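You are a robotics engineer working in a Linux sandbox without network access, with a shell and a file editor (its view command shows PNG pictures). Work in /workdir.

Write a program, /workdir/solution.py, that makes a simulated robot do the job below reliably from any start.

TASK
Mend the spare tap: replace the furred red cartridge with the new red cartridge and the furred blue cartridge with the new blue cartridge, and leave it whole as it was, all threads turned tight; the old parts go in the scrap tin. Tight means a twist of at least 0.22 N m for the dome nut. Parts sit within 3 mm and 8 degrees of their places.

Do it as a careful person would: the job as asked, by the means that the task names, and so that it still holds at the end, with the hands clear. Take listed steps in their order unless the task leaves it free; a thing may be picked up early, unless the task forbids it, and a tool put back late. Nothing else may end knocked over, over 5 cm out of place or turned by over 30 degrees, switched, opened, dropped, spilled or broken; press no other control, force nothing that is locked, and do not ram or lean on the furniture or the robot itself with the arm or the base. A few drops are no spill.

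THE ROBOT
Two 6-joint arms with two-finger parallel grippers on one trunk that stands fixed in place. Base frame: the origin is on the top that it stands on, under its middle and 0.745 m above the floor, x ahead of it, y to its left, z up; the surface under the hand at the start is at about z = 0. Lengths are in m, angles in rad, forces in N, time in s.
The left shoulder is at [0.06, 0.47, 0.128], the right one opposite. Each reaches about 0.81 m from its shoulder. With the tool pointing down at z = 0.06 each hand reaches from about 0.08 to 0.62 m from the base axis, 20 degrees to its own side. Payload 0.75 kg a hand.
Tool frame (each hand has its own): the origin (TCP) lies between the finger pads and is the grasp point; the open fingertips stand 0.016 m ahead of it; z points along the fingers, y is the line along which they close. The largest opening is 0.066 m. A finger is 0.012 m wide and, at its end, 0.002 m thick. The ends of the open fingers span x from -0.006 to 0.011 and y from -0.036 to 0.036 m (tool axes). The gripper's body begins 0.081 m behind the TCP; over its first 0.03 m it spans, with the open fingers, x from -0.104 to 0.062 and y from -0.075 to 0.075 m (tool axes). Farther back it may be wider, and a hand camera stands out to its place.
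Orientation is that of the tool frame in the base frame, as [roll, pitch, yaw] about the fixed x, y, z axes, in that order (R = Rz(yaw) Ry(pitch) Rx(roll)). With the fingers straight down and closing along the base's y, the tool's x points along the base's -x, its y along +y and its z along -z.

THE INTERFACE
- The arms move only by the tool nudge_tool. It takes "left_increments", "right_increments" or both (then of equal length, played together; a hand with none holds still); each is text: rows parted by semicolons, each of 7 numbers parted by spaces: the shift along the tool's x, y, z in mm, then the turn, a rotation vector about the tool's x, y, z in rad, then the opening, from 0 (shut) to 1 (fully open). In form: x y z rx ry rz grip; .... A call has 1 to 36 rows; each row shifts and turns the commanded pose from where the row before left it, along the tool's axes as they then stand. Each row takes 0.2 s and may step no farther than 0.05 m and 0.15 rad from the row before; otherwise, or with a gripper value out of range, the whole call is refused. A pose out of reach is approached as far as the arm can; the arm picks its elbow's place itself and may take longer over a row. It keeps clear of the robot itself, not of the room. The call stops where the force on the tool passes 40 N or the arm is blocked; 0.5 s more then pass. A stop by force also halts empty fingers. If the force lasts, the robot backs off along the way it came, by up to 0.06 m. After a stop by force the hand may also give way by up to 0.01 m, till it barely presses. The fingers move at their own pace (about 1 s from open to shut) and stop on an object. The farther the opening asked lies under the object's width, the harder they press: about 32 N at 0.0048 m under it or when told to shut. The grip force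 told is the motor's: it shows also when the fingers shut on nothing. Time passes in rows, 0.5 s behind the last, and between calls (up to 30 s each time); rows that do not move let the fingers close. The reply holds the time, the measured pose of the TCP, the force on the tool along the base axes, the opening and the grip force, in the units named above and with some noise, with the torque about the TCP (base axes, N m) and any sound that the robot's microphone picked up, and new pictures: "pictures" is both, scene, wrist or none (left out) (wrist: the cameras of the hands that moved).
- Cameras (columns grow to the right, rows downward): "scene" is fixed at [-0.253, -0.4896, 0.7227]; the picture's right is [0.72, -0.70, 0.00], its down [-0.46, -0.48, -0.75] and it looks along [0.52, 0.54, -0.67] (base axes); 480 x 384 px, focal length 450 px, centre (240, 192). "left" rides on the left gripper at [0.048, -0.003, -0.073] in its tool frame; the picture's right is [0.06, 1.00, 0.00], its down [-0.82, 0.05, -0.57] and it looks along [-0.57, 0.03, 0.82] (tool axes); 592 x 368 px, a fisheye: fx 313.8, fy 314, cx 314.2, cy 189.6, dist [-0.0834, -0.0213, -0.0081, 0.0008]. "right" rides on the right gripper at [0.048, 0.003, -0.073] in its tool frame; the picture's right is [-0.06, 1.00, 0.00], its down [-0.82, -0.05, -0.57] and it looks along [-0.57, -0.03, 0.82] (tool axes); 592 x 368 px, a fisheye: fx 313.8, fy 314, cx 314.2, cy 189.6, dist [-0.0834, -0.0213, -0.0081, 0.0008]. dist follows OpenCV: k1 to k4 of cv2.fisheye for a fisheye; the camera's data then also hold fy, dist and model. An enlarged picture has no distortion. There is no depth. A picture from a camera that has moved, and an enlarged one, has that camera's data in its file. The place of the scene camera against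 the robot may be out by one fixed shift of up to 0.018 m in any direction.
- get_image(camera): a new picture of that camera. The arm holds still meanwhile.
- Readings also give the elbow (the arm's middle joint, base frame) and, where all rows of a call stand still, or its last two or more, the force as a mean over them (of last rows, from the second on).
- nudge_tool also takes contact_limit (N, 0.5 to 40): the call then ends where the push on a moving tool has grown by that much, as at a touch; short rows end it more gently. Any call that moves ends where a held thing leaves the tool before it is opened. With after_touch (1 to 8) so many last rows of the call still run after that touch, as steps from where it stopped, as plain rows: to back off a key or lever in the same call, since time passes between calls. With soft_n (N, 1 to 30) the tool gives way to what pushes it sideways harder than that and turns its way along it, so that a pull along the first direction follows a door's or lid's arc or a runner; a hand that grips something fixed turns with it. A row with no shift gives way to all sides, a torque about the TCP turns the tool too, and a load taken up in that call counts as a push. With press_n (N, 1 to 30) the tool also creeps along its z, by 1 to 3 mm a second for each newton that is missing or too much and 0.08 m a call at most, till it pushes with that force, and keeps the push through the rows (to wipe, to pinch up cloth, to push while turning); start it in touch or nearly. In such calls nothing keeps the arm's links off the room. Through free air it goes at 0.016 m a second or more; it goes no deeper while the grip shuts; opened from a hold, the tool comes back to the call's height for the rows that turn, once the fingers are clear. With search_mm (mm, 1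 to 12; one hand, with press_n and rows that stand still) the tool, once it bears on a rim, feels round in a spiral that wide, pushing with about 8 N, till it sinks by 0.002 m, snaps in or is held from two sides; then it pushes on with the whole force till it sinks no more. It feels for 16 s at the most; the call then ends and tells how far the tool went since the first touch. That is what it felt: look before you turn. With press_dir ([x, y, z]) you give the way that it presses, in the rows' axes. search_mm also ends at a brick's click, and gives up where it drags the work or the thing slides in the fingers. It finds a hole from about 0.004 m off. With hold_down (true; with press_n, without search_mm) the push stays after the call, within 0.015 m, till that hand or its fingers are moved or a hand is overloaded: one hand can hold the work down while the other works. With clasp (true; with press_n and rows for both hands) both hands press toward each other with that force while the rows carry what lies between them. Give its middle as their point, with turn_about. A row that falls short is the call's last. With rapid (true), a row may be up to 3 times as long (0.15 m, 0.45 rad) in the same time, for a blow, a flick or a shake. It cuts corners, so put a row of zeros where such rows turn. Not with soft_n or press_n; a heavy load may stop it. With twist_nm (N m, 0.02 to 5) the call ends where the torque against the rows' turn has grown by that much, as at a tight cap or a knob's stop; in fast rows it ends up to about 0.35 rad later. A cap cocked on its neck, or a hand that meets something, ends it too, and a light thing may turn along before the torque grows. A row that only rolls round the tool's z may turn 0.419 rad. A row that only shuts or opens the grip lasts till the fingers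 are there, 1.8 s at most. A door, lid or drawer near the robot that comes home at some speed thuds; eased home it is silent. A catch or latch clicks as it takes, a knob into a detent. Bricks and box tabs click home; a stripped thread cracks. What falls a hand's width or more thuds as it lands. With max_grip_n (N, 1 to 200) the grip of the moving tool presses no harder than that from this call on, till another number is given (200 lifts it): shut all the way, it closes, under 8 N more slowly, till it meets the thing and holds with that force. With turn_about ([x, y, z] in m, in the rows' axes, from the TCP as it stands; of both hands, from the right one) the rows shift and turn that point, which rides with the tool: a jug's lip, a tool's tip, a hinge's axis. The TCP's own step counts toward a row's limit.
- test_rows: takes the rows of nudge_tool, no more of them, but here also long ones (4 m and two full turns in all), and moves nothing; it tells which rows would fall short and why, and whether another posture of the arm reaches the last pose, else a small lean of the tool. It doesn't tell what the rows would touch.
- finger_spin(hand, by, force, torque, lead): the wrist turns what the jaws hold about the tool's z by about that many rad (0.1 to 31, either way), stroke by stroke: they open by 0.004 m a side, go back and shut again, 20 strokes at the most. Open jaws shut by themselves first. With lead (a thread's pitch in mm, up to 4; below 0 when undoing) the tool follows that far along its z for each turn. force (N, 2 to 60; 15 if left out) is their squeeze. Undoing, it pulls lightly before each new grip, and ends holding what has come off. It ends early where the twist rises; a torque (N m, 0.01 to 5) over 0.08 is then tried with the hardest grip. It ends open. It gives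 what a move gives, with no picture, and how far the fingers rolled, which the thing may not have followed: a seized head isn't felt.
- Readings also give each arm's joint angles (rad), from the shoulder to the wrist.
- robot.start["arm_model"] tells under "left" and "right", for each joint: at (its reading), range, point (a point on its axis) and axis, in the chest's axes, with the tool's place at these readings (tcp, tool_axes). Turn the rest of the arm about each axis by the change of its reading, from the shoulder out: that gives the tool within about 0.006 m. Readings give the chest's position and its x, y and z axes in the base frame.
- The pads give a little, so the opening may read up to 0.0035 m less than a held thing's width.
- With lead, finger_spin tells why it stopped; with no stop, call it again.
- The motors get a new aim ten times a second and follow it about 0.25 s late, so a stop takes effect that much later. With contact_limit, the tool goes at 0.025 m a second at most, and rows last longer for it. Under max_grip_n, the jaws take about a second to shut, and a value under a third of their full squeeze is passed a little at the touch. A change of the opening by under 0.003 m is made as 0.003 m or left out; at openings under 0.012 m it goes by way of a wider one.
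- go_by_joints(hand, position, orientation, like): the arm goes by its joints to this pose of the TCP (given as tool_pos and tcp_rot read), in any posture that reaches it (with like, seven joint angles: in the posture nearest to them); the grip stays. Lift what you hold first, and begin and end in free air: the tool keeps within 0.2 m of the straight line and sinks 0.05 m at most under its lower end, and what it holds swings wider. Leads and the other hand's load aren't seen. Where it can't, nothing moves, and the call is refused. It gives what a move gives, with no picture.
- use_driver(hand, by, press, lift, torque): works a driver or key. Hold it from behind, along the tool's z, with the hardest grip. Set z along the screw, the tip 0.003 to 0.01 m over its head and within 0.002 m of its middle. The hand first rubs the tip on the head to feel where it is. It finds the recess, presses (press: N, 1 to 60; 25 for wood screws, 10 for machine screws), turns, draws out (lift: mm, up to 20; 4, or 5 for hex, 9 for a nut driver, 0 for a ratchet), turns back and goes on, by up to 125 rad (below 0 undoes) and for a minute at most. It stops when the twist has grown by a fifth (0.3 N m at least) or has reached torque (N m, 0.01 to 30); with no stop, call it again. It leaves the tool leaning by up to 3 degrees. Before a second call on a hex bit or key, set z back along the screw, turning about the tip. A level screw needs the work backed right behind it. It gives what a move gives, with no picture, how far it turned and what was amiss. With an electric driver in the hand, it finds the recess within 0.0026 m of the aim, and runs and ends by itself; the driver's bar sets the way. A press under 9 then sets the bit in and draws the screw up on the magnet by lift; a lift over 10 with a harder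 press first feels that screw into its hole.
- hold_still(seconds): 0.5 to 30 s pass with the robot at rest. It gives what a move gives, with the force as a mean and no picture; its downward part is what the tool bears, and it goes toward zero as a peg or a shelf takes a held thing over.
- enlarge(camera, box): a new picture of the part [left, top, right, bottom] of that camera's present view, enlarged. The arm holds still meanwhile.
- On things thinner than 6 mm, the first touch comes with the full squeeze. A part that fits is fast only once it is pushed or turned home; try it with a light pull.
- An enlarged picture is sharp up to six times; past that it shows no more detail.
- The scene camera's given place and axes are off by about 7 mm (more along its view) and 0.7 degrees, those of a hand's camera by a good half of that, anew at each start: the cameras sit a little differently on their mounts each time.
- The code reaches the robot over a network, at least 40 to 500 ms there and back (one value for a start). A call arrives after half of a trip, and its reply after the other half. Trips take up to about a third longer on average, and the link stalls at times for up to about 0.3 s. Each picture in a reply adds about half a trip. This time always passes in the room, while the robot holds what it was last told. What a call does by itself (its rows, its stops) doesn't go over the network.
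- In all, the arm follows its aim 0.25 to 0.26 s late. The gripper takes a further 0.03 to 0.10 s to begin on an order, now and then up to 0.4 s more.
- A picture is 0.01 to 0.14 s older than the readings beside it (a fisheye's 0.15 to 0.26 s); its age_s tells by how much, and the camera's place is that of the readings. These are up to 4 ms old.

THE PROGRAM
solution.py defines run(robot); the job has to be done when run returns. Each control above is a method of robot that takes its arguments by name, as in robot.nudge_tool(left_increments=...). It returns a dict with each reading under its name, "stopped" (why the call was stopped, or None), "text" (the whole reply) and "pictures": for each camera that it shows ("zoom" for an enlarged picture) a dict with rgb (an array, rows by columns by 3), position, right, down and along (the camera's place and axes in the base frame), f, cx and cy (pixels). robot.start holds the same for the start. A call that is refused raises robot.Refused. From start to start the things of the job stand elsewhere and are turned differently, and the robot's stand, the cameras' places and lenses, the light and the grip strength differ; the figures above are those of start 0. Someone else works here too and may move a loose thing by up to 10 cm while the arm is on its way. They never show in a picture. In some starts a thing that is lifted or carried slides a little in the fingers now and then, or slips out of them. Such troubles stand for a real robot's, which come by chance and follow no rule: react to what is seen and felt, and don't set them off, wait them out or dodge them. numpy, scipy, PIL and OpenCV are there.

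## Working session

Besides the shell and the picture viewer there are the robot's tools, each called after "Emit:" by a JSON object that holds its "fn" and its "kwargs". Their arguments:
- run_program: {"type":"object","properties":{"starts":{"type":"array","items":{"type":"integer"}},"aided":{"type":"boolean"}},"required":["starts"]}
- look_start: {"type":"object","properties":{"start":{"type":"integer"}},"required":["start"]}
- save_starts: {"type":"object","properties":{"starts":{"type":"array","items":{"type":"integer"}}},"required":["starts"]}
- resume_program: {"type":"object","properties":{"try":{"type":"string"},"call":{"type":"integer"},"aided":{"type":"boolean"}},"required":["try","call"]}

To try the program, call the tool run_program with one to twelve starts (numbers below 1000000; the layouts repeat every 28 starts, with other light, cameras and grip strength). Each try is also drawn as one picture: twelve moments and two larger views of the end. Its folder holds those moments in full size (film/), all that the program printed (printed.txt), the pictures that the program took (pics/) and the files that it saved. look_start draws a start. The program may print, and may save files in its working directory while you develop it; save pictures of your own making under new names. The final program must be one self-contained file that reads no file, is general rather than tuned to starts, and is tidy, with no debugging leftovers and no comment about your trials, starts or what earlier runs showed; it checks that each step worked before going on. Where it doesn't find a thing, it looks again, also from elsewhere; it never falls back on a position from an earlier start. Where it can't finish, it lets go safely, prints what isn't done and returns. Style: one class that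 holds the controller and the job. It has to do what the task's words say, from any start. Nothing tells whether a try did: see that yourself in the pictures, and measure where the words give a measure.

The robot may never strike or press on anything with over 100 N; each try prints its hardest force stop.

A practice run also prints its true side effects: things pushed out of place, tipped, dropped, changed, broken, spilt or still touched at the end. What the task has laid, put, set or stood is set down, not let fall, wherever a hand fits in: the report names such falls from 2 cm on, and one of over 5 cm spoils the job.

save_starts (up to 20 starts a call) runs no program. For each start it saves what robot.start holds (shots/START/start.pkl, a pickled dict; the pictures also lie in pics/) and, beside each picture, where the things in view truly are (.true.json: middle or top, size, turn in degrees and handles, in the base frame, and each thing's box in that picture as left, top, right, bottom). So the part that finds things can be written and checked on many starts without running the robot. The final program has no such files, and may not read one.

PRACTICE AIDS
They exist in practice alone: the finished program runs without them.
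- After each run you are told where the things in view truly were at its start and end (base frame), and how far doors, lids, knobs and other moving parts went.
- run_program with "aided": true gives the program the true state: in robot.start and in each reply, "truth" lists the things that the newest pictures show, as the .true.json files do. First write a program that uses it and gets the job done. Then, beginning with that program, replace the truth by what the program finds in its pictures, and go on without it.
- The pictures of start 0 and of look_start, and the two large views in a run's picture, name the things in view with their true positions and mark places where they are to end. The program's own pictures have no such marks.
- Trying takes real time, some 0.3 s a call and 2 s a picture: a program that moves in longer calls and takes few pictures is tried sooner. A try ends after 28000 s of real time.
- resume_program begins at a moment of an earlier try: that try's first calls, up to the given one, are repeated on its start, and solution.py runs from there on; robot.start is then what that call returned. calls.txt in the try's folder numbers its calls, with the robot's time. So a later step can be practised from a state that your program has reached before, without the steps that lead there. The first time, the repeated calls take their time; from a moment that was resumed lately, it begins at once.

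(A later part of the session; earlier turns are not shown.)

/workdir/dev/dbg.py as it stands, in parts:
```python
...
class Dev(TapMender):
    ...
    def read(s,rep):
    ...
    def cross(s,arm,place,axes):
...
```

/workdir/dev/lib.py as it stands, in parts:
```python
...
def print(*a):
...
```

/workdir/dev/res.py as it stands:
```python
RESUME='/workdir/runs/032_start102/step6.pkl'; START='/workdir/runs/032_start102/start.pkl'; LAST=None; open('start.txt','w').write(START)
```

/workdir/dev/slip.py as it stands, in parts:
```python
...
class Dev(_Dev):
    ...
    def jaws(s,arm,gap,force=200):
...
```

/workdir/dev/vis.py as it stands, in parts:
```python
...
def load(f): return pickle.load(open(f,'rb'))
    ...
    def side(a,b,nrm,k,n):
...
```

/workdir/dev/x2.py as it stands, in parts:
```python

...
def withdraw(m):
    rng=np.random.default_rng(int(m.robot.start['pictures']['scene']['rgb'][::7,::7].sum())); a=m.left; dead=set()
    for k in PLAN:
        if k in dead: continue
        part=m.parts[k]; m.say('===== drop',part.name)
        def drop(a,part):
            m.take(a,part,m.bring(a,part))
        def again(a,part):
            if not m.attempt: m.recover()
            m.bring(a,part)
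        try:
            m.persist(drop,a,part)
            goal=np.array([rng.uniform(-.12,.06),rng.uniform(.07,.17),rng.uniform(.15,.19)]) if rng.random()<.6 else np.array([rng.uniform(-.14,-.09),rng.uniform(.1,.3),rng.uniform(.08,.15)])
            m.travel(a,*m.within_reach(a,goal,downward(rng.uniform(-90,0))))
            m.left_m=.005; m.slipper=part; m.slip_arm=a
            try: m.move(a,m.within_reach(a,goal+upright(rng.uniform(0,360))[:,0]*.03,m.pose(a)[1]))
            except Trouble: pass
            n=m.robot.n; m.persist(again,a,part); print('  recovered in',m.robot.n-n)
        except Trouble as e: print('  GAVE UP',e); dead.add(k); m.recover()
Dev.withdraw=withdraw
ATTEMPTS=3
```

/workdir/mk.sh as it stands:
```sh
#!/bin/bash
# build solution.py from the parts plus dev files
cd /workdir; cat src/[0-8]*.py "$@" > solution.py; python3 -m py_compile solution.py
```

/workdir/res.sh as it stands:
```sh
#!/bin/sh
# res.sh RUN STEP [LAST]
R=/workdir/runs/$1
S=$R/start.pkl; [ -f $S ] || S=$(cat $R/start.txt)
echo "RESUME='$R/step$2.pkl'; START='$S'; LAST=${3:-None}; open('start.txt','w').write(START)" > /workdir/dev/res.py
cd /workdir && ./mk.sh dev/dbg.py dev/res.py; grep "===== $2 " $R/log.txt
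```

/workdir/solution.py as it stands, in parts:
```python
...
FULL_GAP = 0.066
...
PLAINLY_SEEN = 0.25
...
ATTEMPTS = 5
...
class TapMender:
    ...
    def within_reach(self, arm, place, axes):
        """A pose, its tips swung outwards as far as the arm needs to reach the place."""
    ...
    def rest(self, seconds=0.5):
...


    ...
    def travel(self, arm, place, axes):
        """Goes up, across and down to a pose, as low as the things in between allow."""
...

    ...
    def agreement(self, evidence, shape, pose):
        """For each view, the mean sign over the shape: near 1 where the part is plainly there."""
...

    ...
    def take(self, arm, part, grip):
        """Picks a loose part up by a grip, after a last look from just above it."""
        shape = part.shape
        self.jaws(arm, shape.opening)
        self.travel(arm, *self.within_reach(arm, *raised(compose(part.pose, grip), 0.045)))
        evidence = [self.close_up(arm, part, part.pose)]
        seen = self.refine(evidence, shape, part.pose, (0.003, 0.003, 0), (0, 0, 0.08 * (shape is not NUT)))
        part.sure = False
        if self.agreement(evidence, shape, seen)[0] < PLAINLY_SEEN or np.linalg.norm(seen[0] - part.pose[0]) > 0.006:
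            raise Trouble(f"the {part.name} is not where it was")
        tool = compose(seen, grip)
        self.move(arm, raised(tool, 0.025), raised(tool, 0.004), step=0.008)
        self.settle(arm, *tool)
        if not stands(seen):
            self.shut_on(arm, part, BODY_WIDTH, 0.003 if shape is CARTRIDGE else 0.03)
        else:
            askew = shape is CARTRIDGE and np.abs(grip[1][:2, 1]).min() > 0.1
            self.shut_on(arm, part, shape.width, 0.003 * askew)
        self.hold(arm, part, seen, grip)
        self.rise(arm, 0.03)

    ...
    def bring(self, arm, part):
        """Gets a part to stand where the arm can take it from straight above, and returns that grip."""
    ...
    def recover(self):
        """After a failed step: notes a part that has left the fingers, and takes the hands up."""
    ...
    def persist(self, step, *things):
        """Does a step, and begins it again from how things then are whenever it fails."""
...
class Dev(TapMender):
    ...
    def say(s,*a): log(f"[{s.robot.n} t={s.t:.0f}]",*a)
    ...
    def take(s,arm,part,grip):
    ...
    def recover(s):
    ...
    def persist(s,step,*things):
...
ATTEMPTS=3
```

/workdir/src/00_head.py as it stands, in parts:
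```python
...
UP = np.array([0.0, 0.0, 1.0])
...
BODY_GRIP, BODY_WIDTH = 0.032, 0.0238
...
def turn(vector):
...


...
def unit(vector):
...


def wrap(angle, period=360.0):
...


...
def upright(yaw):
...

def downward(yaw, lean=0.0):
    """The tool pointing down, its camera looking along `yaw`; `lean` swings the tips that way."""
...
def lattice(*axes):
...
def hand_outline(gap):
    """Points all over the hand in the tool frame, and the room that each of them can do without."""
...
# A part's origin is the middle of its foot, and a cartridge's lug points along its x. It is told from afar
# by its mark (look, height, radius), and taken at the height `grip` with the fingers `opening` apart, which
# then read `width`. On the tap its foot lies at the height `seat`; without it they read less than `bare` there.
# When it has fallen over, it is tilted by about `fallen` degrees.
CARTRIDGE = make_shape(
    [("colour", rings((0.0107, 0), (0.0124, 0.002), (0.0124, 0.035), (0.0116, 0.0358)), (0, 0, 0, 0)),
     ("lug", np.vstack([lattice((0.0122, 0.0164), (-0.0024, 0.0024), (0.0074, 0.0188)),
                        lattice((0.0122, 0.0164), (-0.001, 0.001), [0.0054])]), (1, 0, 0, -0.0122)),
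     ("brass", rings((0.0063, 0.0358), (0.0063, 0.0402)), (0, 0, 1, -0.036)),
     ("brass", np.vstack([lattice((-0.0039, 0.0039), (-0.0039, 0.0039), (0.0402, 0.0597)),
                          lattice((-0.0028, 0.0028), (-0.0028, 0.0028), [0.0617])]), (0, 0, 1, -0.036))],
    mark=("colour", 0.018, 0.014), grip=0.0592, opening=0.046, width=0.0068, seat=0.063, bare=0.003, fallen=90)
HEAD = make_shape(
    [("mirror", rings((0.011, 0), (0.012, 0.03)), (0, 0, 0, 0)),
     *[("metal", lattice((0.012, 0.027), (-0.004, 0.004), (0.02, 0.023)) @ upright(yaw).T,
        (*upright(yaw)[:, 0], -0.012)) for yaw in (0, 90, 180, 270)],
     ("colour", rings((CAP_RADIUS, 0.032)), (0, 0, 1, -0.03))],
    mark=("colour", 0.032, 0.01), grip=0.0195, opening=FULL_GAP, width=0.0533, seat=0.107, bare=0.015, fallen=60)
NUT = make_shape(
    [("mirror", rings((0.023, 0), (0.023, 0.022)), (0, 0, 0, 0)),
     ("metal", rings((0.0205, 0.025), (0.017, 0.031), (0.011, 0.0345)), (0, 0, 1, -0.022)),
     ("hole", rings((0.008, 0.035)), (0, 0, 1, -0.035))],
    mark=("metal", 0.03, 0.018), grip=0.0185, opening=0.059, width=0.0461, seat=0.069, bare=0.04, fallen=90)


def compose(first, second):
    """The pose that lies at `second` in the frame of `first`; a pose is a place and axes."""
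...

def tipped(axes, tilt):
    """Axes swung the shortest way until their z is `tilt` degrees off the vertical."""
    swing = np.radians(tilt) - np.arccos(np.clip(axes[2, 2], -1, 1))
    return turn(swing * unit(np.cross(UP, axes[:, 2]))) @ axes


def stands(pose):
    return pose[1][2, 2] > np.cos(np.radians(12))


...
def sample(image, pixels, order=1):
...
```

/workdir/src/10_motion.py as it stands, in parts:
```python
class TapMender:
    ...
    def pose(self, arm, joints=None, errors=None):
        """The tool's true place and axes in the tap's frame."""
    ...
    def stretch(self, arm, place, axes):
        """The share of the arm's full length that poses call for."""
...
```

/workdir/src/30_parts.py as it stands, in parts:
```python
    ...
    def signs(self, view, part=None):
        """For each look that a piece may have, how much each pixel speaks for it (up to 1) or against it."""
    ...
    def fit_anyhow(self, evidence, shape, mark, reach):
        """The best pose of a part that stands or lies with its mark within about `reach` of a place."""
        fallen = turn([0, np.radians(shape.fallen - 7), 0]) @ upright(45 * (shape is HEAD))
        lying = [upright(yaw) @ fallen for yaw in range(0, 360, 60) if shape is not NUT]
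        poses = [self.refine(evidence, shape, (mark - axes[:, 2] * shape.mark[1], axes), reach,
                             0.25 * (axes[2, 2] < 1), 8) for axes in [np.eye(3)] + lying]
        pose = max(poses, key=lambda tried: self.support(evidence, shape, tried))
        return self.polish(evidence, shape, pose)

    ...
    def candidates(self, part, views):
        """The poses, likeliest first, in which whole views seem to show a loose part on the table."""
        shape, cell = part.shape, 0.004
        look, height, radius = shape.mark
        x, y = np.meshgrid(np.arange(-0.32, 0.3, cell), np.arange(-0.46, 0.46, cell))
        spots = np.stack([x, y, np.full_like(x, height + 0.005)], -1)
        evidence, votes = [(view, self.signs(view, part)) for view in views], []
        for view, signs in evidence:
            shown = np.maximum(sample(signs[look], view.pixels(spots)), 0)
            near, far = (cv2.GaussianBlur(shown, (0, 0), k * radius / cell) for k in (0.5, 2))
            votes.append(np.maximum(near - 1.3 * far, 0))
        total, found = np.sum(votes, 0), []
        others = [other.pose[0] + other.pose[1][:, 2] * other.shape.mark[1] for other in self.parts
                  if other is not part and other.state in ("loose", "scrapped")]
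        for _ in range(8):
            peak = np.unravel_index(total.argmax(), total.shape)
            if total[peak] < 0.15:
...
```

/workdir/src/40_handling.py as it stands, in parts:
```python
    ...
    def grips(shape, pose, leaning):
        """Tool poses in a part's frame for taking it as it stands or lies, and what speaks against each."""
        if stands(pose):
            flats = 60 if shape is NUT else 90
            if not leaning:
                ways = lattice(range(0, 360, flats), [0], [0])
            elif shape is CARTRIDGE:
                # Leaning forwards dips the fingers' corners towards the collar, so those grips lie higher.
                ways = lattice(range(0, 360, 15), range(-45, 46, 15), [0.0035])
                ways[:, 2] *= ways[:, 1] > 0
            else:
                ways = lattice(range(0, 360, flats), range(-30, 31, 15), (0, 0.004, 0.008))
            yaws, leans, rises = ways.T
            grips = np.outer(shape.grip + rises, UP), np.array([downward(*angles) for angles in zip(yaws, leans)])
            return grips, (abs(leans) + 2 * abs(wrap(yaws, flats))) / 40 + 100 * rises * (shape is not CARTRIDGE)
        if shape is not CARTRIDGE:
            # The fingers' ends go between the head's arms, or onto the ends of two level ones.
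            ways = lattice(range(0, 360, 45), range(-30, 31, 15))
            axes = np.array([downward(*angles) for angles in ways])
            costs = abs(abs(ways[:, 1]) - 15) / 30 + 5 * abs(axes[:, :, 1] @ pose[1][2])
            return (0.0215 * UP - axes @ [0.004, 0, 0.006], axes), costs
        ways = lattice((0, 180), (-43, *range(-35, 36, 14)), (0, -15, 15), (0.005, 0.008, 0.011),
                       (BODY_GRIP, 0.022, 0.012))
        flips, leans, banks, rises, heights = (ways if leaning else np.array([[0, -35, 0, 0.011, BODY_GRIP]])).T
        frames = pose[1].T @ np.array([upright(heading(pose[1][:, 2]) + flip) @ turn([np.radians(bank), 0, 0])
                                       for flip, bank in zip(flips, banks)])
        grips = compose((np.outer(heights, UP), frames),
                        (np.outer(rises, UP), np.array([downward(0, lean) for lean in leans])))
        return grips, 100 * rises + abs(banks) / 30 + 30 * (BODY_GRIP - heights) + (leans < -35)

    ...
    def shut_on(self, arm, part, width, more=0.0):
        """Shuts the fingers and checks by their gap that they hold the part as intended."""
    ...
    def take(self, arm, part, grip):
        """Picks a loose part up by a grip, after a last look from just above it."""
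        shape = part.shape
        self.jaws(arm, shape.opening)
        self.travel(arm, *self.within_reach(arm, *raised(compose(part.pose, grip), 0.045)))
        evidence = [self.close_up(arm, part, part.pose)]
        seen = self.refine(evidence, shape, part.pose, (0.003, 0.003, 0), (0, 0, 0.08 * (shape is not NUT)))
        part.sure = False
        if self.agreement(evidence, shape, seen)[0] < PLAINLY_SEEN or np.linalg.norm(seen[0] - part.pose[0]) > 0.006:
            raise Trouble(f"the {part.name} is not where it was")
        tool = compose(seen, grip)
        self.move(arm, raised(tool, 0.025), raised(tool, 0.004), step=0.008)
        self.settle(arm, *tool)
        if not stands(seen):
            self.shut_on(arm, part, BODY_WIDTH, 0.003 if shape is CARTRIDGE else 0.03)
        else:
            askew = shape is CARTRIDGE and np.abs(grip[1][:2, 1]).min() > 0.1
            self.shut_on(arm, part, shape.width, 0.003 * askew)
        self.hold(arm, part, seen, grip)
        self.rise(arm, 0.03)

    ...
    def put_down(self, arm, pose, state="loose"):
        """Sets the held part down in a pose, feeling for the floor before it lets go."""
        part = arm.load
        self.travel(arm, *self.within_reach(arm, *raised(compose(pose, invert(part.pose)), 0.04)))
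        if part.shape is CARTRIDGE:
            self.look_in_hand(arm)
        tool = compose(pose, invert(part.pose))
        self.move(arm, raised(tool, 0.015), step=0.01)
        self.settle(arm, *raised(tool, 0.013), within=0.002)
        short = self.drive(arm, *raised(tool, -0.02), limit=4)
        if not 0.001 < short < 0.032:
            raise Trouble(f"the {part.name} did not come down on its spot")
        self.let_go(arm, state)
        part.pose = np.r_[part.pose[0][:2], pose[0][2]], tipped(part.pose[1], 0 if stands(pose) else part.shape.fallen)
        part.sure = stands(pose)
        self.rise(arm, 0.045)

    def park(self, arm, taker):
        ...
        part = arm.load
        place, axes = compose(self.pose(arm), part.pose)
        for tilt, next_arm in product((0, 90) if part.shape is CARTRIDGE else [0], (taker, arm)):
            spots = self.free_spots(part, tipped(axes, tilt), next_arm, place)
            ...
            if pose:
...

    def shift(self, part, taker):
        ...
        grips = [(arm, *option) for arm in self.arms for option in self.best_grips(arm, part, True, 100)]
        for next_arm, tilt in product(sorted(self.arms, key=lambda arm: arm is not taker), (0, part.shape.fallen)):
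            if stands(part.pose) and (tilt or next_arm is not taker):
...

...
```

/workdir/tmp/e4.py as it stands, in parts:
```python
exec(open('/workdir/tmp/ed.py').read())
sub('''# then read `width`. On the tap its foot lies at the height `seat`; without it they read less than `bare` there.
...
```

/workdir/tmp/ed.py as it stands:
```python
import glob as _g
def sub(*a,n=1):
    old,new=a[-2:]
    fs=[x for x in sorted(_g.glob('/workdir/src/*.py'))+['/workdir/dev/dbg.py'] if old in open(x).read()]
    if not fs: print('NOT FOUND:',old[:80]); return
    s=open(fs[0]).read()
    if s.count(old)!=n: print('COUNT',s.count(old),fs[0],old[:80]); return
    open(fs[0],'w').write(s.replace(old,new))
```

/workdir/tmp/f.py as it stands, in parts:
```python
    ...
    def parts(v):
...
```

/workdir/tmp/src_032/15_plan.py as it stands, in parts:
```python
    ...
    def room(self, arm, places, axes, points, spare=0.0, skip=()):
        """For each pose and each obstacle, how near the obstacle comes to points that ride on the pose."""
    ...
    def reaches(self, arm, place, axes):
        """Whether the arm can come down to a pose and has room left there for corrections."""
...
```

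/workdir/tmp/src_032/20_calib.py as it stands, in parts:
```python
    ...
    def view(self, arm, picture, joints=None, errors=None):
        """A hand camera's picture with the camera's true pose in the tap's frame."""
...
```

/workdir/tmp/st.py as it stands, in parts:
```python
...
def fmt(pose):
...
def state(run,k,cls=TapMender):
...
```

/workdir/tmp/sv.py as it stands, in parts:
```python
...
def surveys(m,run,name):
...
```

Emit:
{"fn": "run_program", "kwargs": {"starts": [102,101], "aided": true}}

```text
start 102: the program ran to its end; ended at 1861 s after 916 calls; force stops 0; side effects: dm hot head was dropped, not set down; dm hot nut was dropped, not set down; picture: runs/037_start102/film.png
truly, at the start (base frame, m): new red cartridge middle [0.238, -0.239, 0.04], turned 108.0 degrees; new blue cartridge middle [0.397, -0.197, 0.04], turned -36.0 degrees; dome nut middle [0.31, 0.09, 0.086], turned -90.0 degrees; hot tap head middle [0.31, 0.09, 0.123], turned -90.0 degrees; dome nut middle [0.31, -0.09, 0.086], turned -90.0 degrees; cold tap head middle [0.31, -0.09, 0.123], turned -90.0 degrees; scrap top [0.31, 0.228, 0.013], turned -90.0 degrees; spare tap middle [0.269, 0.0, 0.079], turned -90.0 degrees; scrap tin middle [0.31, 0.228, 0.021], turned -90.0 degrees; green work board middle [0.28, 0.0, 0.005], turned -90.0 degrees; spare tap leaflet middle [0.575, -0.037, 0.133], turned -88.0 degrees
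truly, at the end (base frame, m): new red cartridge middle [0.17, -0.088, 0.04], turned 132.0 degrees; new blue cartridge middle [0.397, -0.197, 0.04], turned -36.0 degrees; dome nut middle [0.266, 0.261, 0.037], turned 24.0 degrees; hot tap head middle [0.457, 0.096, 0.018], turned -137.0 degrees; dome nut middle [0.31, -0.09, 0.086], turned -90.0 degrees; cold tap head middle [0.31, -0.09, 0.123], turned -90.0 degrees; furred red cartridge middle [0.308, 0.091, 0.094], turned -90.0 degrees; scrap top [0.309, 0.23, 0.013], turned -90.0 degrees; scrap tin middle [0.309, 0.23, 0.021], turned -90.0 degrees; spare tap middle [0.269, 0.0, 0.079], turned -90.0 degrees; green work board middle [0.28, 0.0, 0.005], turned -90.0 degrees
slip 229 hot tap head [  9.  94. 162.]
trouble at 276 again the hot tap head cannot be picked up where it is
trouble at 280 again the hot tap head cannot be picked up where it is
trouble at 283 again the hot tap head cannot be picked up where it is
  GAVE UP the hot tap head cannot be picked up where it is
trouble at 290 drop the hot dome nut is not where it was
slip 350 hot dome nut [-167.  269.  112.]
  recovered in 47
slip 413 hot dome nut [-140.  155.  162.]
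  recovered in 47
slip 475 hot dome nut [-71. 102. 180.]
  recovered in 79
slip 571 hot dome nut [-16. 109. 163.]
  recovered in 47
slip 631 hot dome nut [ 63. 127. 170.]
trouble at 724 again the hot dome nut was not found
trouble at 818 again the hot dome nut was not found
trouble at 912 again the hot dome nut was not found
  GAVE UP the hot dome nut was not found

start 101: the program ran to its end; ended at 2063 s after 1003 calls; force stops 0; side effects: dm hot head is still touched; picture: runs/037_start101/film.png
truly, at the start (base frame, m): new red cartridge middle [0.187, -0.213, 0.04], turned -78.0 degrees; new blue cartridge middle [0.361, -0.179, 0.04], turned -88.0 degrees; dome nut middle [0.26, 0.09, 0.086], turned -90.0 degrees; hot tap head middle [0.26, 0.09, 0.123], turned -90.0 degrees; dome nut middle [0.26, -0.09, 0.086], turned -90.0 degrees; cold tap head middle [0.26, -0.09, 0.123], turned -90.0 degrees; scrap top [0.26, 0.228, 0.013], turned -90.0 degrees; spare tap middle [0.219, 0.0, 0.079], turned -90.0 degrees; scrap tin middle [0.26, 0.228, 0.021], turned -90.0 degrees; green work board middle [0.23, 0.0, 0.005], turned -90.0 degrees; spare tap leaflet middle [0.538, -0.041, 0.133], turned -94.0 degrees
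truly, at the end (base frame, m): new red cartridge middle [0.121, 0.132, 0.04], turned -108.0 degrees; new blue cartridge middle [0.361, -0.179, 0.04], turned -88.0 degrees; dome nut middle [0.277, 0.159, 0.044], turned 173.0 degrees; hot tap head middle [0.066, 0.037, 0.031], turned -142.0 degrees; dome nut middle [0.26, -0.09, 0.086], turned -90.0 degrees; cold tap head middle [0.26, -0.09, 0.123], turned -90.0 degrees; furred red cartridge middle [0.258, 0.09, 0.094], turned -90.0 degrees; scrap top [0.26, 0.228, 0.013], turned -90.0 degrees; scrap tin middle [0.26, 0.228, 0.021], turned -90.0 degrees; spare tap middle [0.218, 0.0, 0.079], turned -90.0 degrees; green work board middle [0.23, 0.0, 0.005], turned -90.0 degrees
trouble at 233 drop the hot tap head is not where it was
slip 295 hot tap head [-10.  70. 171.]
trouble at 388 again the hot tap head was not found
trouble at 481 again the hot tap head was not found
trouble at 574 again the hot tap head was not found
  GAVE UP the hot tap head was not found
slip 592 hot dome nut [-108.  231.  129.]
  recovered in 47
slip 655 hot dome nut [-11. 157. 151.]
trouble at 771 again the hot dome nut was not found
trouble at 881 again the hot dome nut was not found
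trouble at 999 again the hot dome nut was not found
  GAVE UP the hot dome nut was not found
```

```bash
cd /workdir; for r in 102 101; do echo == $r; grep "SLIP\| T \|TROUBLE\|feel\|candidates hot\|seen insp.*hot" runs/037_start$r/log.txt | grep -v "\-90.  86" | sed -n '/SLIP/,$p' | cut -c1-190 | head -48; done
```

```text
== 102
[227 t=483] SLIP hot tap head l p=[  8.8  94.4 162.3] e=[ -0.1   0.5 -77.3] F=[  9.5 -14.7   2.3] Mz=-0.01 gap=0.0 gf=26.7
        T hot tap head [147.  96.  18.] yaw 133.0 tilt 60
[241 t=507] feel hot tap head False
        T hot tap head [147.  96.  18.] yaw 133.0 tilt 60
[268 t=556] candidates hot tap head ['[150.3  84.6  14.2] yaw=168.8 z=[-16.3  48.2  26.4]', '[-156.2  -87.1   33.3] yaw=114.6 z=[46.5 27.4 19.1]']
[276 t=582]   seen insp 9 hot tap head mid [146.7  94.2  19.1] [149.   81.2  10.1] yaw=164.7 z=[-8.4 46.7 32.1] agree [0.56, 0.81]
        T hot tap head [147.  96.  18.] yaw 133.0 tilt 60
[276 t=582] TROUBLE the hot tap head cannot be picked up where it is
[280 t=601] TROUBLE the hot tap head cannot be picked up where it is
[283 t=616] TROUBLE the hot tap head cannot be picked up where it is
        T dome nut [112. 403.  18.] yaw 121.0 tilt 0
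[290 t=636] TROUBLE the hot dome nut is not where it was
[301 t=657]   seen insp 12 hot dome nut mid [ 86.1 343.1  17.5] [ 86.1 343.1   0. ] yaw=2.2 z=[ 0.   0.  57.3] agree [-1.0, -1.0]
        T dome nut [112. 403.  18.] yaw 121.0 tilt 0
[328 t=706] candidates hot dome nut ['[111.2 403.7  -0.7] yaw=10.0 z=[ 0.   0.  57.3]']
[336 t=732]   seen insp 14 hot dome nut mid [111.7 399.2  20.1] [111.7 399.2   2.6] yaw=-2.3 z=[ 0.   0.  57.3] agree [0.64, 0.69]
        T dome nut [112. 403.  18.] yaw 121.0 tilt 0
        T dome nut [112. 403.  18.] yaw 121.0 tilt 0
[348 t=761] SLIP hot dome nut l p=[-167.   268.8  112.2] e=[  0.8  -0.6 -40. ] F=[  2.9 -10.1   0.3] Mz=0.03 gap=0.0 gf=20.5
        T dome nut [-137.  269.   27.] yaw -162.0 tilt 0
[362 t=784] feel hot dome nut False
        T dome nut [-137.  269.   27.] yaw -162.0 tilt 0
[389 t=832] candidates hot dome nut ['[-138.6  269.8    7.1] yaw=2.9 z=[ 0.   0.  57.3]']
[397 t=858]   seen insp 17 hot dome nut mid [-136.1  269.9   26.5] [-136.1  269.9    9. ] yaw=3.2 z=[ 0.   0.  57.3] agree [0.79, 0.71]
        T dome nut [-137.  269.   27.] yaw -162.0 tilt 0
        T dome nut [-137.  269.   27.] yaw -162.0 tilt 0
[411 t=882] SLIP hot dome nut l p=[-140.   154.6  162.3] e=[ -0.1   0.3 -46.3] F=[ 3.9 -6.9  0.1] Mz=-0.05 gap=0.0 gf=23.6
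        T dome nut [-113.  159.   27.] yaw 150.0 tilt 0
[425 t=904] feel hot dome nut False
        T dome nut [-113.  159.   27.] yaw 150.0 tilt 0
[452 t=952] candidates hot dome nut ['[-112.2  158.9   10.6] yaw=4.1 z=[ 0.   0.  57.3]']
[460 t=974]   seen insp 20 hot dome nut mid [-111.7  160.2   26.5] [-111.7  160.2    9. ] yaw=0.7 z=[ 0.   0.  57.3] agree [0.77, 0.84]
        T dome nut [-113.  159.   27.] yaw 150.0 tilt 0
        T dome nut [-113.  159.   27.] yaw 150.0 tilt 0
[473 t=998] SLIP hot dome nut l p=[-71.2 101.8 180.2] e=[ -0.1   0.5 -68. ] F=[-4.3  6.9 -1.8] Mz=0.06 gap=0.0 gf=25.8
        T dome nut [-95. 122.  27.] yaw -98.0 tilt 0
[487 t=1021] feel hot dome nut False
        T dome nut [-95. 122.  27.] yaw -98.0 tilt 0
[514 t=1070] candidates hot dome nut ['[-93.9 122.1  10.9] yaw=2.0 z=[ 0.   0.  57.3]']
[522 t=1091]   seen insp 23 hot dome nut mid [-93.9 122.9  26.5] [-93.9 122.9   9. ] yaw=1.4 z=[ 0.   0.  57.3] agree [0.68, 0.88]
        T dome nut [-95. 122.  27.] yaw -98.0 tilt 0
        T dome nut [-95. 122.  27.] yaw -98.0 tilt 0
[554 t=1152]   seen insp 26 hot dome nut mid [-140.8  223.7   26.5] [-140.8  223.7    9. ] yaw=1.5 z=[ 0.   0.  57.3] agree [0.73, 0.83]
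        T dome nut [-142.  223.   27.] yaw -98.0 tilt 0
        T dome nut [-142.  223.   27.] yaw -98.0 tilt 0
[569 t=1181] SLIP hot dome nut l p=[-16.1 109.5 162.8] e=[  0.8   0.5 -15.4] F=[-7.   8.8 -3.6] Mz=0.06 gap=0.0 gf=21.7
        T dome nut [-139.  218.   27.] yaw -146.0 tilt 0
[583 t=1204] feel hot dome nut False
== 101
[293 t=623] SLIP hot tap head l p=[-10.5  70.2 171.2] e=[  1.3  -0.3 -37.5] F=[-4.5 11.6 -3.6] Mz=0.06 gap=0.0 gf=25.6
        T hot tap head [-195.   37.   31.] yaw 125.0 tilt 122
[307 t=645] feel hot tap head False
        T hot tap head [-195.   37.   31.] yaw 125.0 tilt 122
[334 t=693] candidates hot tap head []
[361 t=752] candidates hot tap head []
[388 t=813] candidates hot tap head []
[388 t=813] TROUBLE the hot tap head was not found
[400 t=842] feel hot tap head False
        T hot tap head [-195.   37.   31.] yaw 126.0 tilt 122
[427 t=891] candidates hot tap head []
[454 t=949] candidates hot tap head []
[481 t=1009] candidates hot tap head []
[481 t=1009] TROUBLE the hot tap head was not found
[493 t=1039] feel hot tap head False
        T hot tap head [-195.   37.   31.] yaw 126.0 tilt 122
[520 t=1088] candidates hot tap head []
[547 t=1146] candidates hot tap head []
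[574 t=1206] candidates hot tap head []
[574 t=1206] TROUBLE the hot tap head was not found
        T dome nut [-139.  267.   27.] yaw -154.0 tilt 0
[590 t=1240] SLIP hot dome nut l p=[-108.1  230.6  129.2] e=[  0.2   0.5 -77.5] F=[ 3.3 -6.  -1.6] Mz=-0.04 gap=0.0 gf=26.4
        T dome nut [-136.  214.   27.] yaw 163.0 tilt 0
[604 t=1263] feel hot dome nut False
        T dome nut [-136.  214.   27.] yaw 163.0 tilt 0
[631 t=1312] candidates hot dome nut ['[-135.7  214.5    9.1] yaw=-6.8 z=[ 0.   0.  57.3]']
[639 t=1334]   seen insp 15 hot dome nut mid [-134.2  216.3   27.3] [-134.2  216.3    9.8] yaw=5.5 z=[ 0.   0.  57.3] agree [0.66, 0.62]
        T dome nut [-136.  214.   27.] yaw 163.0 tilt 0
        T dome nut [-136.  214.   27.] yaw 163.0 tilt 0
[653 t=1360] SLIP hot dome nut l p=[-11.5 156.5 150.5] e=[ -0.1   1.  -14.2] F=[ 4.6 -7.4 -0.5] Mz=-0.02 gap=0.0 gf=25.0
        T dome nut [ 17. 159.  44.] yaw 82.0 tilt 39
[667 t=1381] feel hot dome nut False
        T dome nut [ 17. 159.  44.] yaw 82.0 tilt 39
[694 t=1430] candidates hot dome nut ['[ 17.  149.5  18.8] yaw=0.8 z=[ 0.   0.  57.3]']
[702 t=1454]   seen insp 18 hot dome nut mid [ 16.6 150.2  33.2] [ 16.6 150.2  15.7] yaw=0.6 z=[ 0.   0.  57.3] agree [-0.01, 0.14]
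        T dome nut [ 17. 159.  44.] yaw 82.0 tilt 39
[729 t=1502] candidates hot dome nut ['[ 15.8 146.7  20. ] yaw=-0.5 z=[ 0.   0.  57.3]', '[-13.2 143.6   9.1] yaw=0.4 z=[ 0.   0.  57.3]']
[737 t=1527]   seen insp 20 hot dome nut mid [ 16.4 150.5  33.2] [ 16.4 150.5  15.7] yaw=2.7 z=[ 0.   0.  57.3] agree [0.01, 0.12]
        T dome nut [ 17. 159.  44.] yaw 82.0 tilt 39
[744 t=1544]   seen insp 22 hot dome nut mid [-11.5 142.6  32.9] [-11.5 142.6  15.4] yaw=-1.9 z=[ 0.   0.  57.3] agree [-0.04, 0.06]
        T dome nut [ 17. 159.  44.] yaw 82.0 tilt 39
[771 t=1593] candidates hot dome nut []
[771 t=1593] TROUBLE the hot dome nut was not found
[784 t=1621] feel hot dome nut False
        T dome nut [ 17. 159.  44.] yaw 82.0 tilt 39
[811 t=1670] candidates hot dome nut ['[ 18.4 148.9  15.6] yaw=-4.5 z=[ 0.   0.  57.3]']
[819 t=1694]   seen insp 24 hot dome nut mid [ 16.6 150.4  32.7] [ 16.6 150.4  15.2] yaw=-0.2 z=[ 0.   0.  57.3] agree [-0.01, 0.15]
        T dome nut [ 17. 159.  44.] yaw 82.0 tilt 39
```

```bash
cd /workdir && ./res.sh 037_start102 6 6 && sed -i 's/LAST=7; PLAN=.*/LAST=6; PLAN=[0]*5/; s/if rng.random()<.6 else np.array(\[rng.uniform(-.14,-.09),rng.uniform(.1,.3),rng.uniform(.08,.15)\])/if rng.random()<0 else np.array([rng.uniform(-.13,-.1),rng.uniform(.14,.28),rng.uniform(.1,.16)])/' dev/x2.py && cat dev/slip.py dev/x2.py >> solution.py && python3 -c "import solution"
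```

```text
[138 t=280] ===== 6 taking off the hot dome nut cpu 34
```

Emit:
{"fn": "resume_program", "kwargs": {"try": "037_start102", "call": 138, "aided": true}}

```text
start 102: the program ran to its end; ended at 953 s after 328 calls; force stops 0; side effects: none; picture: runs/038_start102/film.png
truly, at the start (base frame, m): new red cartridge middle [0.238, -0.239, 0.04], turned 108.0 degrees; new blue cartridge middle [0.397, -0.197, 0.04], turned -36.0 degrees; dome nut middle [0.31, 0.09, 0.086], turned -90.0 degrees; hot tap head middle [0.31, 0.09, 0.123], turned -90.0 degrees; dome nut middle [0.31, -0.09, 0.086], turned -90.0 degrees; cold tap head middle [0.31, -0.09, 0.123], turned -90.0 degrees; scrap top [0.31, 0.228, 0.013], turned -90.0 degrees; spare tap middle [0.269, 0.0, 0.079], turned -90.0 degrees; scrap tin middle [0.31, 0.228, 0.021], turned -90.0 degrees; green work board middle [0.28, 0.0, 0.005], turned -90.0 degrees; spare tap leaflet middle [0.575, -0.037, 0.133], turned -88.0 degrees
truly, at the end (base frame, m): new red cartridge middle [0.17, -0.088, 0.04], turned 132.0 degrees; new blue cartridge middle [0.397, -0.197, 0.04], turned -36.0 degrees; dome nut middle [0.31, 0.09, 0.086], turned -90.0 degrees; hot tap head middle [0.083, 0.193, 0.016], turned -134.0 degrees; dome nut middle [0.31, -0.09, 0.086], turned -90.0 degrees; cold tap head middle [0.31, -0.09, 0.123], turned -90.0 degrees; furred red cartridge middle [0.308, 0.09, 0.094], turned -90.0 degrees; scrap top [0.31, 0.228, 0.013], turned -90.0 degrees; spare tap middle [0.268, 0.0, 0.079], turned -90.0 degrees; green work board middle [0.28, 0.0, 0.005], turned -90.0 degrees; scrap tin middle [0.31, 0.228, 0.021], turned -90.0 degrees; spare tap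 leaflet middle [0.575, -0.037, 0.133], turned -88.0 degrees
slip 155 hot tap head [-131.  168.  133.]
trouble at 257 again the hot tap head was not found
trouble at 359 again the hot tap head was not found
trouble at 462 again the hot tap head was not found
  GAVE UP the hot tap head was not found
```

```bash
cd /workdir && grep "SLIP\| T \|TROUBLE\|feel\|candidates hot\|seen insp.*hot" runs/038_start102/log.txt | sed -n '/SLIP/,$p' | cut -c1-230 | head -14
```

```text
[153 t=305] SLIP hot tap head l p=[-130.6  167.9  133.2] e=[  0.    0.1 -76.9] F=[ 4.  -8.9  0.2] Mz=-0.04 gap=0.0 gf=26.2
        T hot tap head [-227.  193.   16.] yaw 136.0 tilt 180
[167 t=328] feel hot tap head False
        T hot tap head [-227.  193.   16.] yaw 136.0 tilt 180
[194 t=377] candidates hot tap head []
[221 t=435] candidates hot tap head []
[248 t=493] candidates hot tap head ['[-151.5 -101.2   32.4] yaw=152.3 z=[22.1 52.5  6.3]']
[257 t=520]   seen insp 3 hot tap head mid [-135.   -92.1   34.6] [-125.7 -104.9   37.1] yaw=-138.4 z=[-33.2  45.9  -8.8] agree [-0.66, -0.37]
        T hot tap head [-227.  193.   16.] yaw 136.0 tilt 180
[257 t=520] TROUBLE the hot tap head was not found
[270 t=549] feel hot tap head False
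        T hot tap head [-227.  193.   16.] yaw 136.0 tilt 180
[297 t=597] candidates hot tap head ['[-159.8  -88.2   33.1] yaw=111.3 z=[49.  25.7 14.9]']
[305 t=618]   seen insp 5 hot tap head mid [-136.3  -67.9   35.5] [-126.6  -55.3   34. ] yaw=-37.7 z=[-34.9 -45.2   5.3] agree [-0.1, -0.38]
```

```bash
cd /workdir && cat > tmp/e5.py <<'EOF'
exec(open('/workdir/tmp/ed.py').read())
sub('''# When it has fallen over, it is tilted by about `fallen` degrees.
''','''# On the table it comes to rest at about one of its `tilts`, in degrees.
''')
sub("bare=0.003, fallen=90)","bare=0.003,\n    tilts=(0, 90))")
sub("bare=0.015, fallen=60)","bare=0.015,\n    tilts=(0, 65, 122, 180))")
sub("bare=0.04, fallen=90)","bare=0.04,\n    tilts=(0,))")
sub('mark=("colour", 0.018, 0.014)','mark=(["colour"], 0.018, 0.014)')
sub('mark=("colour", 0.032, 0.01)','mark=(["colour", "metal"], 0.024, 0.014)')
sub('mark=("metal", 0.03, 0.018)','mark=(["metal"], 0.03, 0.018)')
sub("(look, height, radius)","(looks, height, radius)")
sub("        look, height, radius = shape.mark","        looks, height, radius = shape.mark")
sub("np.maximum(sample(signs[look], view.pixels(spots)), 0)","np.max([sample(signs[look], view.pixels(spots)) for look in looks], 0, initial=0)")
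sub('''        fallen = turn([0, np.radians(shape.fallen - 7), 0]) @ upright(45 * (shape is HEAD))
        lying = [upright(yaw) @ fallen for yaw in range(0, 360, 60) if shape is not NUT]
''','''        lying = [upright(yaw) @ turn([0, np.radians(tilt - 7), 0]) @ upright(45 * (shape is HEAD))
                 for tilt in shape.tilts[1:] for yaw in range(0, 360, 60)]
''')
sub('''            # The fingers' ends go between the head's arms, or onto the ends of two level ones.
            ways = lattice(range(0, 360, 45), range(-30, 31, 15))
            axes = np.array([downward(*angles) for angles in ways])
            costs = abs(abs(ways[:, 1]) - 15) / 30 + 5 * abs(axes[:, :, 1] @ pose[1][2])
            return (0.0215 * UP - axes @ [0.004, 0, 0.006], axes), costs
''','''            # A fallen head is taken at its arms from the cap's side, or by its hub from the foot's side.
            ways = lattice(range(0, 360, 45), (*range(-30, 31, 15), *range(120, 241, 15)))
            axes = np.array([downward(*angles) for angles in ways])
            places = np.outer(np.where(ways[:, 1] < 90, 0.0215, 0.006), UP) - axes @ [0.004, 0, 0.006]
            return (places, axes), abs(abs(wrap(ways[:, 1], 180)) - 15) / 30 + 5 * abs(axes[:, :, 1] @ pose[1][2])
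''')
sub("self.shut_on(arm, part, BODY_WIDTH, 0.003 if shape is CARTRIDGE else 0.03)","self.shut_on(arm, part, *((BODY_WIDTH, 0.003) if shape is CARTRIDGE else (0.02, 0.035)))")
sub("tipped(part.pose[1], 0 if stands(pose) else part.shape.fallen)","tipped(part.pose[1], tilt_of(pose[1]))")
sub("key=lambda arm: arm is not taker), (0, part.shape.fallen)):","key=lambda arm: arm is not taker), part.shape.tilts):")
sub("product((0, 90) if part.shape is CARTRIDGE else [0], (taker, arm))","product(part.shape.tilts, (taker, arm))")
sub('''def tipped(axes, tilt):
    """Axes swung the shortest way until their z is `tilt` degrees off the vertical."""
    swing = np.radians(tilt) - np.arccos(np.clip(axes[2, 2], -1, 1))
    return turn(swing * unit(np.cross(UP, axes[:, 2]))) @ axes


def stands(pose):
    return pose[1][2, 2] > np.cos(np.radians(12))
''','''def tilt_of(axes):
    return np.degrees(np.arccos(np.clip(axes[2, 2], -1, 1)))


def tipped(axes, tilt):
    """Axes swung the shortest way until their z is `tilt` degrees off the vertical."""
    return turn(np.radians(tilt - tilt_of(axes)) * unit(np.cross(UP, axes[:, 2]))) @ axes


def stands(pose):
    return tilt_of(pose[1]) < 12
''')
EOF
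python3 tmp/e5.py; cat > tmp/s1.py <<'EOF'
exec(open('/workdir/tmp/sv.py').read())
ims=[]
for run,k,true in (('036_start107',5,[-.145,.23,.027]),('036_start102',11,[-.146,.245,.028]),('036_start110',11,[-.1,.22,.027]),('037_start101',6,[-.195,.037,.031]),('037_start102',6,[.147,.096,.018])):
    m=state(run,k); part=m.parts[0]; part.state='lost'; true=np.array(true)
    for vs in islice(surveys(m,run,'hot tap'),3+(k==6)):
        t=time.time(); c=m.candidates(part,vs); print(run,len(vs),[(*np.round((p[0]+p[1]@HEAD.middle-true)*1000).tolist(),round(tilt_of(p[1]))) for p in c],round(time.time()-t),flush=True)
EOF
python3 tmp/s1.py
```

```text
036_start107 8 [(-1.0, 1.0, -2.0, 57), (0.0, -302.0, 18.0, 71)] 14
036_start107 8 [(0.0, 5.0, -3.0, 80)] 14
036_start107 8 [(-2.0, 1.0, -1.0, 55), (-175.0, -563.0, 20.0, 134)] 13
036_start102 8 [(-6.0, 7.0, -6.0, 50)] 12
036_start102 8 [(2.0, 8.0, 12.0, 167)] 12
036_start102 8 [(0.0, 4.0, -1.0, 42)] 9
036_start110 8 [(-2.0, 1.0, -2.0, 55)] 11
036_start110 8 [(12.0, 1.0, -3.0, 134)] 14
036_start110 8 [(-2.0, 0.0, -1.0, 56)] 9
037_start101 8 [(57.0, 229.0, -11.0, 81), (343.0, 275.0, -14.0, 0)] 13
037_start101 8 [(59.0, 227.0, -9.0, 91)] 13
037_start101 8 [(54.0, 231.0, -12.0, 72)] 16
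037_start101 8 [(49.0, 222.0, -3.0, 137)] 12
037_start102 8 [(-4.0, 2.0, 7.0, 65), (-291.0, -172.0, 23.0, 71)] 14
```

```bash
cd /workdir && cat > tmp/e6.py <<'EOF'
exec(open('/workdir/tmp/ed.py').read())
sub('''        part.sure = False
        if self.agreement(evidence, shape, seen)[0] < PLAINLY_SEEN or np.linalg.norm(seen[0] - part.pose[0]) > 0.006:
''','''        agreement = self.agreement(evidence, shape, seen)[0]
        part.state, part.sure = "loose" if agreement > 0 else "lost", False
        if agreement < PLAINLY_SEEN or np.linalg.norm(seen[0] - part.pose[0]) > 0.006:
''')
EOF
python3 tmp/e6.py; python3 - <<'EOF'
s=open('/workdir/dev/x2.py').read()
s=s.replace("rng.uniform(.1,.16)","rng.uniform(.07,.1)").replace("goal+upright(rng.uniform(0,360))[:,0]*.03","goal+upright(rng.uniform(0,360))[:,0]*.012+.015*UP").replace("ATTEMPTS=3","ATTEMPTS=2").replace("[0]*5","[0]*6")
open('/workdir/dev/x2.py','w').write(s)
EOF
./res.sh 037_start102 6 6; cat dev/slip.py dev/x2.py >> solution.py && python3 -c "import solution"
```

```text
[138 t=280] ===== 6 taking off the hot dome nut cpu 34
```

Emit:
{"fn": "resume_program", "kwargs": {"try": "037_start102", "call": 138, "aided": true}}

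```text
start 102: the program ran to its end; ended at 481 s after 71 calls; force stops 0; side effects: none; picture: runs/039_start102/film.png
truly, at the start (base frame, m): new red cartridge middle [0.238, -0.239, 0.04], turned 108.0 degrees; new blue cartridge middle [0.397, -0.197, 0.04], turned -36.0 degrees; dome nut middle [0.31, 0.09, 0.086], turned -90.0 degrees; hot tap head middle [0.31, 0.09, 0.123], turned -90.0 degrees; dome nut middle [0.31, -0.09, 0.086], turned -90.0 degrees; cold tap head middle [0.31, -0.09, 0.123], turned -90.0 degrees; scrap top [0.31, 0.228, 0.013], turned -90.0 degrees; spare tap middle [0.269, 0.0, 0.079], turned -90.0 degrees; scrap tin middle [0.31, 0.228, 0.021], turned -90.0 degrees; green work board middle [0.28, 0.0, 0.005], turned -90.0 degrees; spare tap leaflet middle [0.575, -0.037, 0.133], turned -88.0 degrees
truly, at the end (base frame, m): new red cartridge middle [0.17, -0.088, 0.04], turned 132.0 degrees; new blue cartridge middle [0.397, -0.197, 0.04], turned -36.0 degrees; dome nut middle [0.31, 0.09, 0.086], turned -90.0 degrees; hot tap head middle [0.207, 0.152, 0.028], turned -168.0 degrees; dome nut middle [0.31, -0.09, 0.086], turned -90.0 degrees; cold tap head middle [0.31, -0.09, 0.123], turned -90.0 degrees; furred red cartridge middle [0.308, 0.09, 0.094], turned -90.0 degrees; scrap top [0.31, 0.228, 0.013], turned -90.0 degrees; scrap tin middle [0.31, 0.228, 0.021], turned -90.0 degrees; spare tap middle [0.268, 0.0, 0.079], turned -90.0 degrees; green work board middle [0.28, 0.0, 0.005], turned -90.0 degrees; spare tap leaflet middle [0.575, -0.037, 0.133], turned -88.0 degrees
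slip 155 hot tap head [-117.  158.  102.]
trouble at 202 again the hot tap head cannot be picked up where it is
trouble at 206 again the hot tap head cannot be picked up where it is
  GAVE UP the hot tap head cannot be picked up where it is
```

```bash
cd /workdir && grep "SLIP\| T \|TROUBLE\|feel\|candidates hot\|seen insp.*hot" runs/039_start102/log.txt | sed -n '/SLIP/,$p' | cut -c1-230 | head -8; cat > tmp/s2.py <<'EOF'
exec(open('/workdir/tmp/st.py').read())
m=state('037_start102',6); part=m.parts[0]
v=load(m,'runs/039_start102/v03_insp.pkl'); part.pose=v.pose; arm=m.left
grips,costs=m.grips(HEAD,part.pose,True); P,A=compose(part.pose,grips)
for i in np.argsort(costs)[:24]:
    if A[i,2,2]>-.4: continue
    r=m.room(arm,P[i:i+1],A[i:i+1],*hand_outline(HEAD.opening),[part.name])[0]
    print(round(costs[i],2),fmt((P[i],A[i])),'stretch',round(m.stretch(arm,P[i],A[i]),2),'room',r.argmin(),round(r.min()*1000),m.reaches(arm,P[i],A[i]))
EOF
python3 tmp/s2.py
```

```text
[153 t=305] SLIP hot tap head l p=[-117.2  158.4  101.8] e=[ -0.2   0.5 -77.1] F=[ 2.6 -4.3 -3.5] Mz=-0.02 gap=0.0 gf=25.5
        T hot tap head [-103.  152.   28.] yaw 102.0 tilt 46
[167 t=329] feel hot tap head False
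        T hot tap head [-103.  152.   28.] yaw 102.0 tilt 46
[194 t=378] candidates hot tap head ['[-111.   149.6   14.5] yaw=12.6 z=[35.1  9.5 44.3]', '[-156.4  -81.1   39.2] yaw=113.3 z=[49.  27.  12.6]']
[202 t=412]   seen insp 3 hot tap head mid [-100.9  153.4   29. ] [-111.6  151.7   17.2] yaw=12.3 z=[38.2  6.2 42.2] agree [0.68, 0.79]
        T hot tap head [-103.  152.   28.] yaw 102.0 tilt 46
[202 t=412] TROUBLE the hot tap head cannot be picked up where it is
0.14 [-94.3 154.4  39.6] yaw=13.4 z=[-47.6  -8.3 -30.8] stretch 0.7 room 5 -17 True
0.14 [-98.  153.7  40.2] yaw=11.7 z=[-26.2  -3.6 -50.8] stretch 0.65 room 5 -20 True
0.14 [-90.2 155.4  32.9] yaw=-166.6 z=[-47.6  -8.3 -30.8] stretch 0.7 room 8 -29 True
0.14 [-91.  155.1  36.5] yaw=-168.3 z=[-26.2  -3.6 -50.8] stretch 0.65 room 5 -23 True
0.64 [-96.1 154.   40.2] yaw=12.3 z=[-38.2  -6.2 -42.2] stretch 0.67 room 5 -24 True
0.64 [-99.8 153.3  39.8] yaw=11.2 z=[-12.5  -0.8 -55.9] stretch 0.62 room 5 5 True
0.64 [-92.1 154.9  38. ] yaw=-168.8 z=[-12.5  -0.8 -55.9] stretch 0.63 room 5 -2 True
0.64 [-90.4 155.3  34.8] yaw=-167.7 z=[-38.2  -6.2 -42.2] stretch 0.68 room 5 -25 True
```

```bash
cd /workdir && cat > tmp/e7.py <<'EOF'
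exec(open('/workdir/tmp/ed.py').read())
sub("(*range(-30, 31, 15), *range(120, 241, 15)))","range(-75, 256, 15))")
EOF
python3 tmp/e7.py; ./res.sh 037_start102 6 6; cat dev/slip.py dev/x2.py >> solution.py && python3 -c "import solution"
```

```text
[138 t=280] ===== 6 taking off the hot dome nut cpu 34
```

Emit:
{"fn": "resume_program", "kwargs": {"try": "037_start102", "call": 138, "aided": true}}

```text
start 102: the program ran to its end; ended at 481 s after 71 calls; force stops 0; side effects: none; picture: runs/040_start102/film.png
truly, at the start (base frame, m): new red cartridge middle [0.238, -0.239, 0.04], turned 108.0 degrees; new blue cartridge middle [0.397, -0.197, 0.04], turned -36.0 degrees; dome nut middle [0.31, 0.09, 0.086], turned -90.0 degrees; hot tap head middle [0.31, 0.09, 0.123], turned -90.0 degrees; dome nut middle [0.31, -0.09, 0.086], turned -90.0 degrees; cold tap head middle [0.31, -0.09, 0.123], turned -90.0 degrees; scrap top [0.31, 0.228, 0.013], turned -90.0 degrees; spare tap middle [0.269, 0.0, 0.079], turned -90.0 degrees; scrap tin middle [0.31, 0.228, 0.021], turned -90.0 degrees; green work board middle [0.28, 0.0, 0.005], turned -90.0 degrees; spare tap leaflet middle [0.575, -0.037, 0.133], turned -88.0 degrees
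truly, at the end (base frame, m): new red cartridge middle [0.17, -0.088, 0.04], turned 132.0 degrees; new blue cartridge middle [0.397, -0.197, 0.04], turned -36.0 degrees; dome nut middle [0.31, 0.09, 0.086], turned -90.0 degrees; hot tap head middle [0.226, 0.159, 0.04], turned 33.0 degrees; dome nut middle [0.31, -0.09, 0.086], turned -90.0 degrees; cold tap head middle [0.31, -0.09, 0.123], turned -90.0 degrees; furred red cartridge middle [0.308, 0.09, 0.094], turned -90.0 degrees; scrap top [0.31, 0.228, 0.013], turned -90.0 degrees; scrap tin middle [0.31, 0.228, 0.021], turned -90.0 degrees; spare tap middle [0.268, 0.0, 0.079], turned -90.0 degrees; green work board middle [0.28, 0.0, 0.005], turned -90.0 degrees; spare tap leaflet middle [0.575, -0.037, 0.133], turned -88.0 degrees
slip 155 hot tap head [-117.  157.  102.]
trouble at 202 again the hot tap head cannot be picked up where it is
trouble at 206 again the hot tap head cannot be picked up where it is
  GAVE UP the hot tap head cannot be picked up where it is
```

```bash
cd /workdir && grep " T \|seen insp.*hot" runs/040_start102/log.txt | tail -2| cut -c1-230; sed -i 's/039_start102/040_start102/; s/\[:24\]/[:90]/; s/>-.4:/>-.8:/' tmp/s2.py; python3 tmp/s2.py
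```

```text
[202 t=412]   seen insp 3 hot tap head mid [-71.9 162.5  38.4] [-60.3 165.4  49.1] yaw=-77.0 z=[-41.2 -10.1 -38.5] agree [0.59, 0.89]
        T hot tap head [-84. 159.  40.] yaw -57.0 tilt 108
0.08 [-58.2 165.8  48. ] yaw=-167.5 z=[-30.1  -7.7 -48.2] stretch 0.67 room 5 -15 True
0.08 [-64.8 164.4  52.3] yaw=12.5 z=[-30.1  -7.7 -48.2] stretch 0.67 room 5 -17 True
0.58 [-59.2 165.7  49.6] yaw=-167.3 z=[-16.9  -4.8 -54.5] stretch 0.64 room 5 -12 True
0.58 [-66.6 164.   52. ] yaw=12.7 z=[-16.9  -4.8 -54.5] stretch 0.64 room 5 -14 True
1.08 [-68.3 163.6  51.3] yaw=13.0 z=[ -2.5  -1.5 -57.2] stretch 0.61 room 5 -8 True
1.08 [-60.5 165.4  50.9] yaw=-167.0 z=[ -2.5  -1.5 -57.2] stretch 0.61 room 5 -12 True
1.58 [-62.1 165.   51.8] yaw=-166.8 z=[ 12.    1.9 -56. ] stretch 0.59 room 5 -4 True
1.58 [-69.7 163.2  50.1] yaw=13.2 z=[ 12.    1.9 -56. ] stretch 0.59 room 0 6 True
2.08 [-63.9 164.6  52.3] yaw=-166.5 z=[ 25.7   5.1 -51. ] stretch 0.57 room 0 4 True
2.08 [-70.8 162.9  48.6] yaw=13.5 z=[ 25.7   5.1 -51. ] stretch 0.57 room 0 5 True
3.07 [-59.3 166.   49.7] yaw=-129.0 z=[-27.   13.8 -48.6] stretch 0.75 room 5 -20 True
3.07 [-64.3 159.8  50.7] yaw=51.0 z=[-27.   13.8 -48.6] stretch 0.75 room 5 -15 True
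3.17 [-66.4 168.7  50.6] yaw=-25.1 z=[-17.8 -25.7 -48. ] stretch 0.54 room 8 -8 False
3.17 [-59.2 165.3  49.7] yaw=154.9 z=[-17.8 -25.7 -48. ] stretch 0.55 room 8 -9 True
3.57 [-65.8 159.   49.8] yaw=43.3 z=[-16.8  24.8 -48.9] stretch 0.77 room 5 -21 True
```

```bash
cd /workdir && cat > dev/x3.py <<'EOF'

P_SLIP=0; LAST=6; ATTEMPTS=2
def withdraw(m):
    a=m.left; part=m.parts[0]
    for x,y,yaw,lean in ((-.11,.24,-45,45),(.0,.36,0,-50),(-.12,.2,-90,55),(.02,.36,45,-60),(-.1,.34,-20,60)):
        m.say('===== drop',part.name)
        def drop(a,part): m.take(a,part,m.bring(a,part))
        def again(a,part):
            if not m.attempt: m.recover()
            m.bring(a,part)
        try:
            m.persist(drop,a,part)
            m.travel(a,*m.within_reach(a,np.array([x,y,.075]),downward(yaw,lean*.8)@turn([.35,0,0])))
            m.jaws(a,FULL_GAP); m.rest(1); m.jaws(a,0); m.robot.get_image(camera='left'); m.say('SLIP'); m.true(part.name)
            n=m.robot.n; m.persist(again,a,part); print('  recovered in',m.robot.n-n)
        except Trouble as e:
            print('  GAVE UP',e); m.recover()
            if not a.load: break
Dev.withdraw=withdraw
EOF
./res.sh 037_start102 6 6; cat dev/slip.py dev/x3.py >> solution.py && python3 -c "import solution"
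```

```text
[138 t=280] ===== 6 taking off the hot dome nut cpu 34
```

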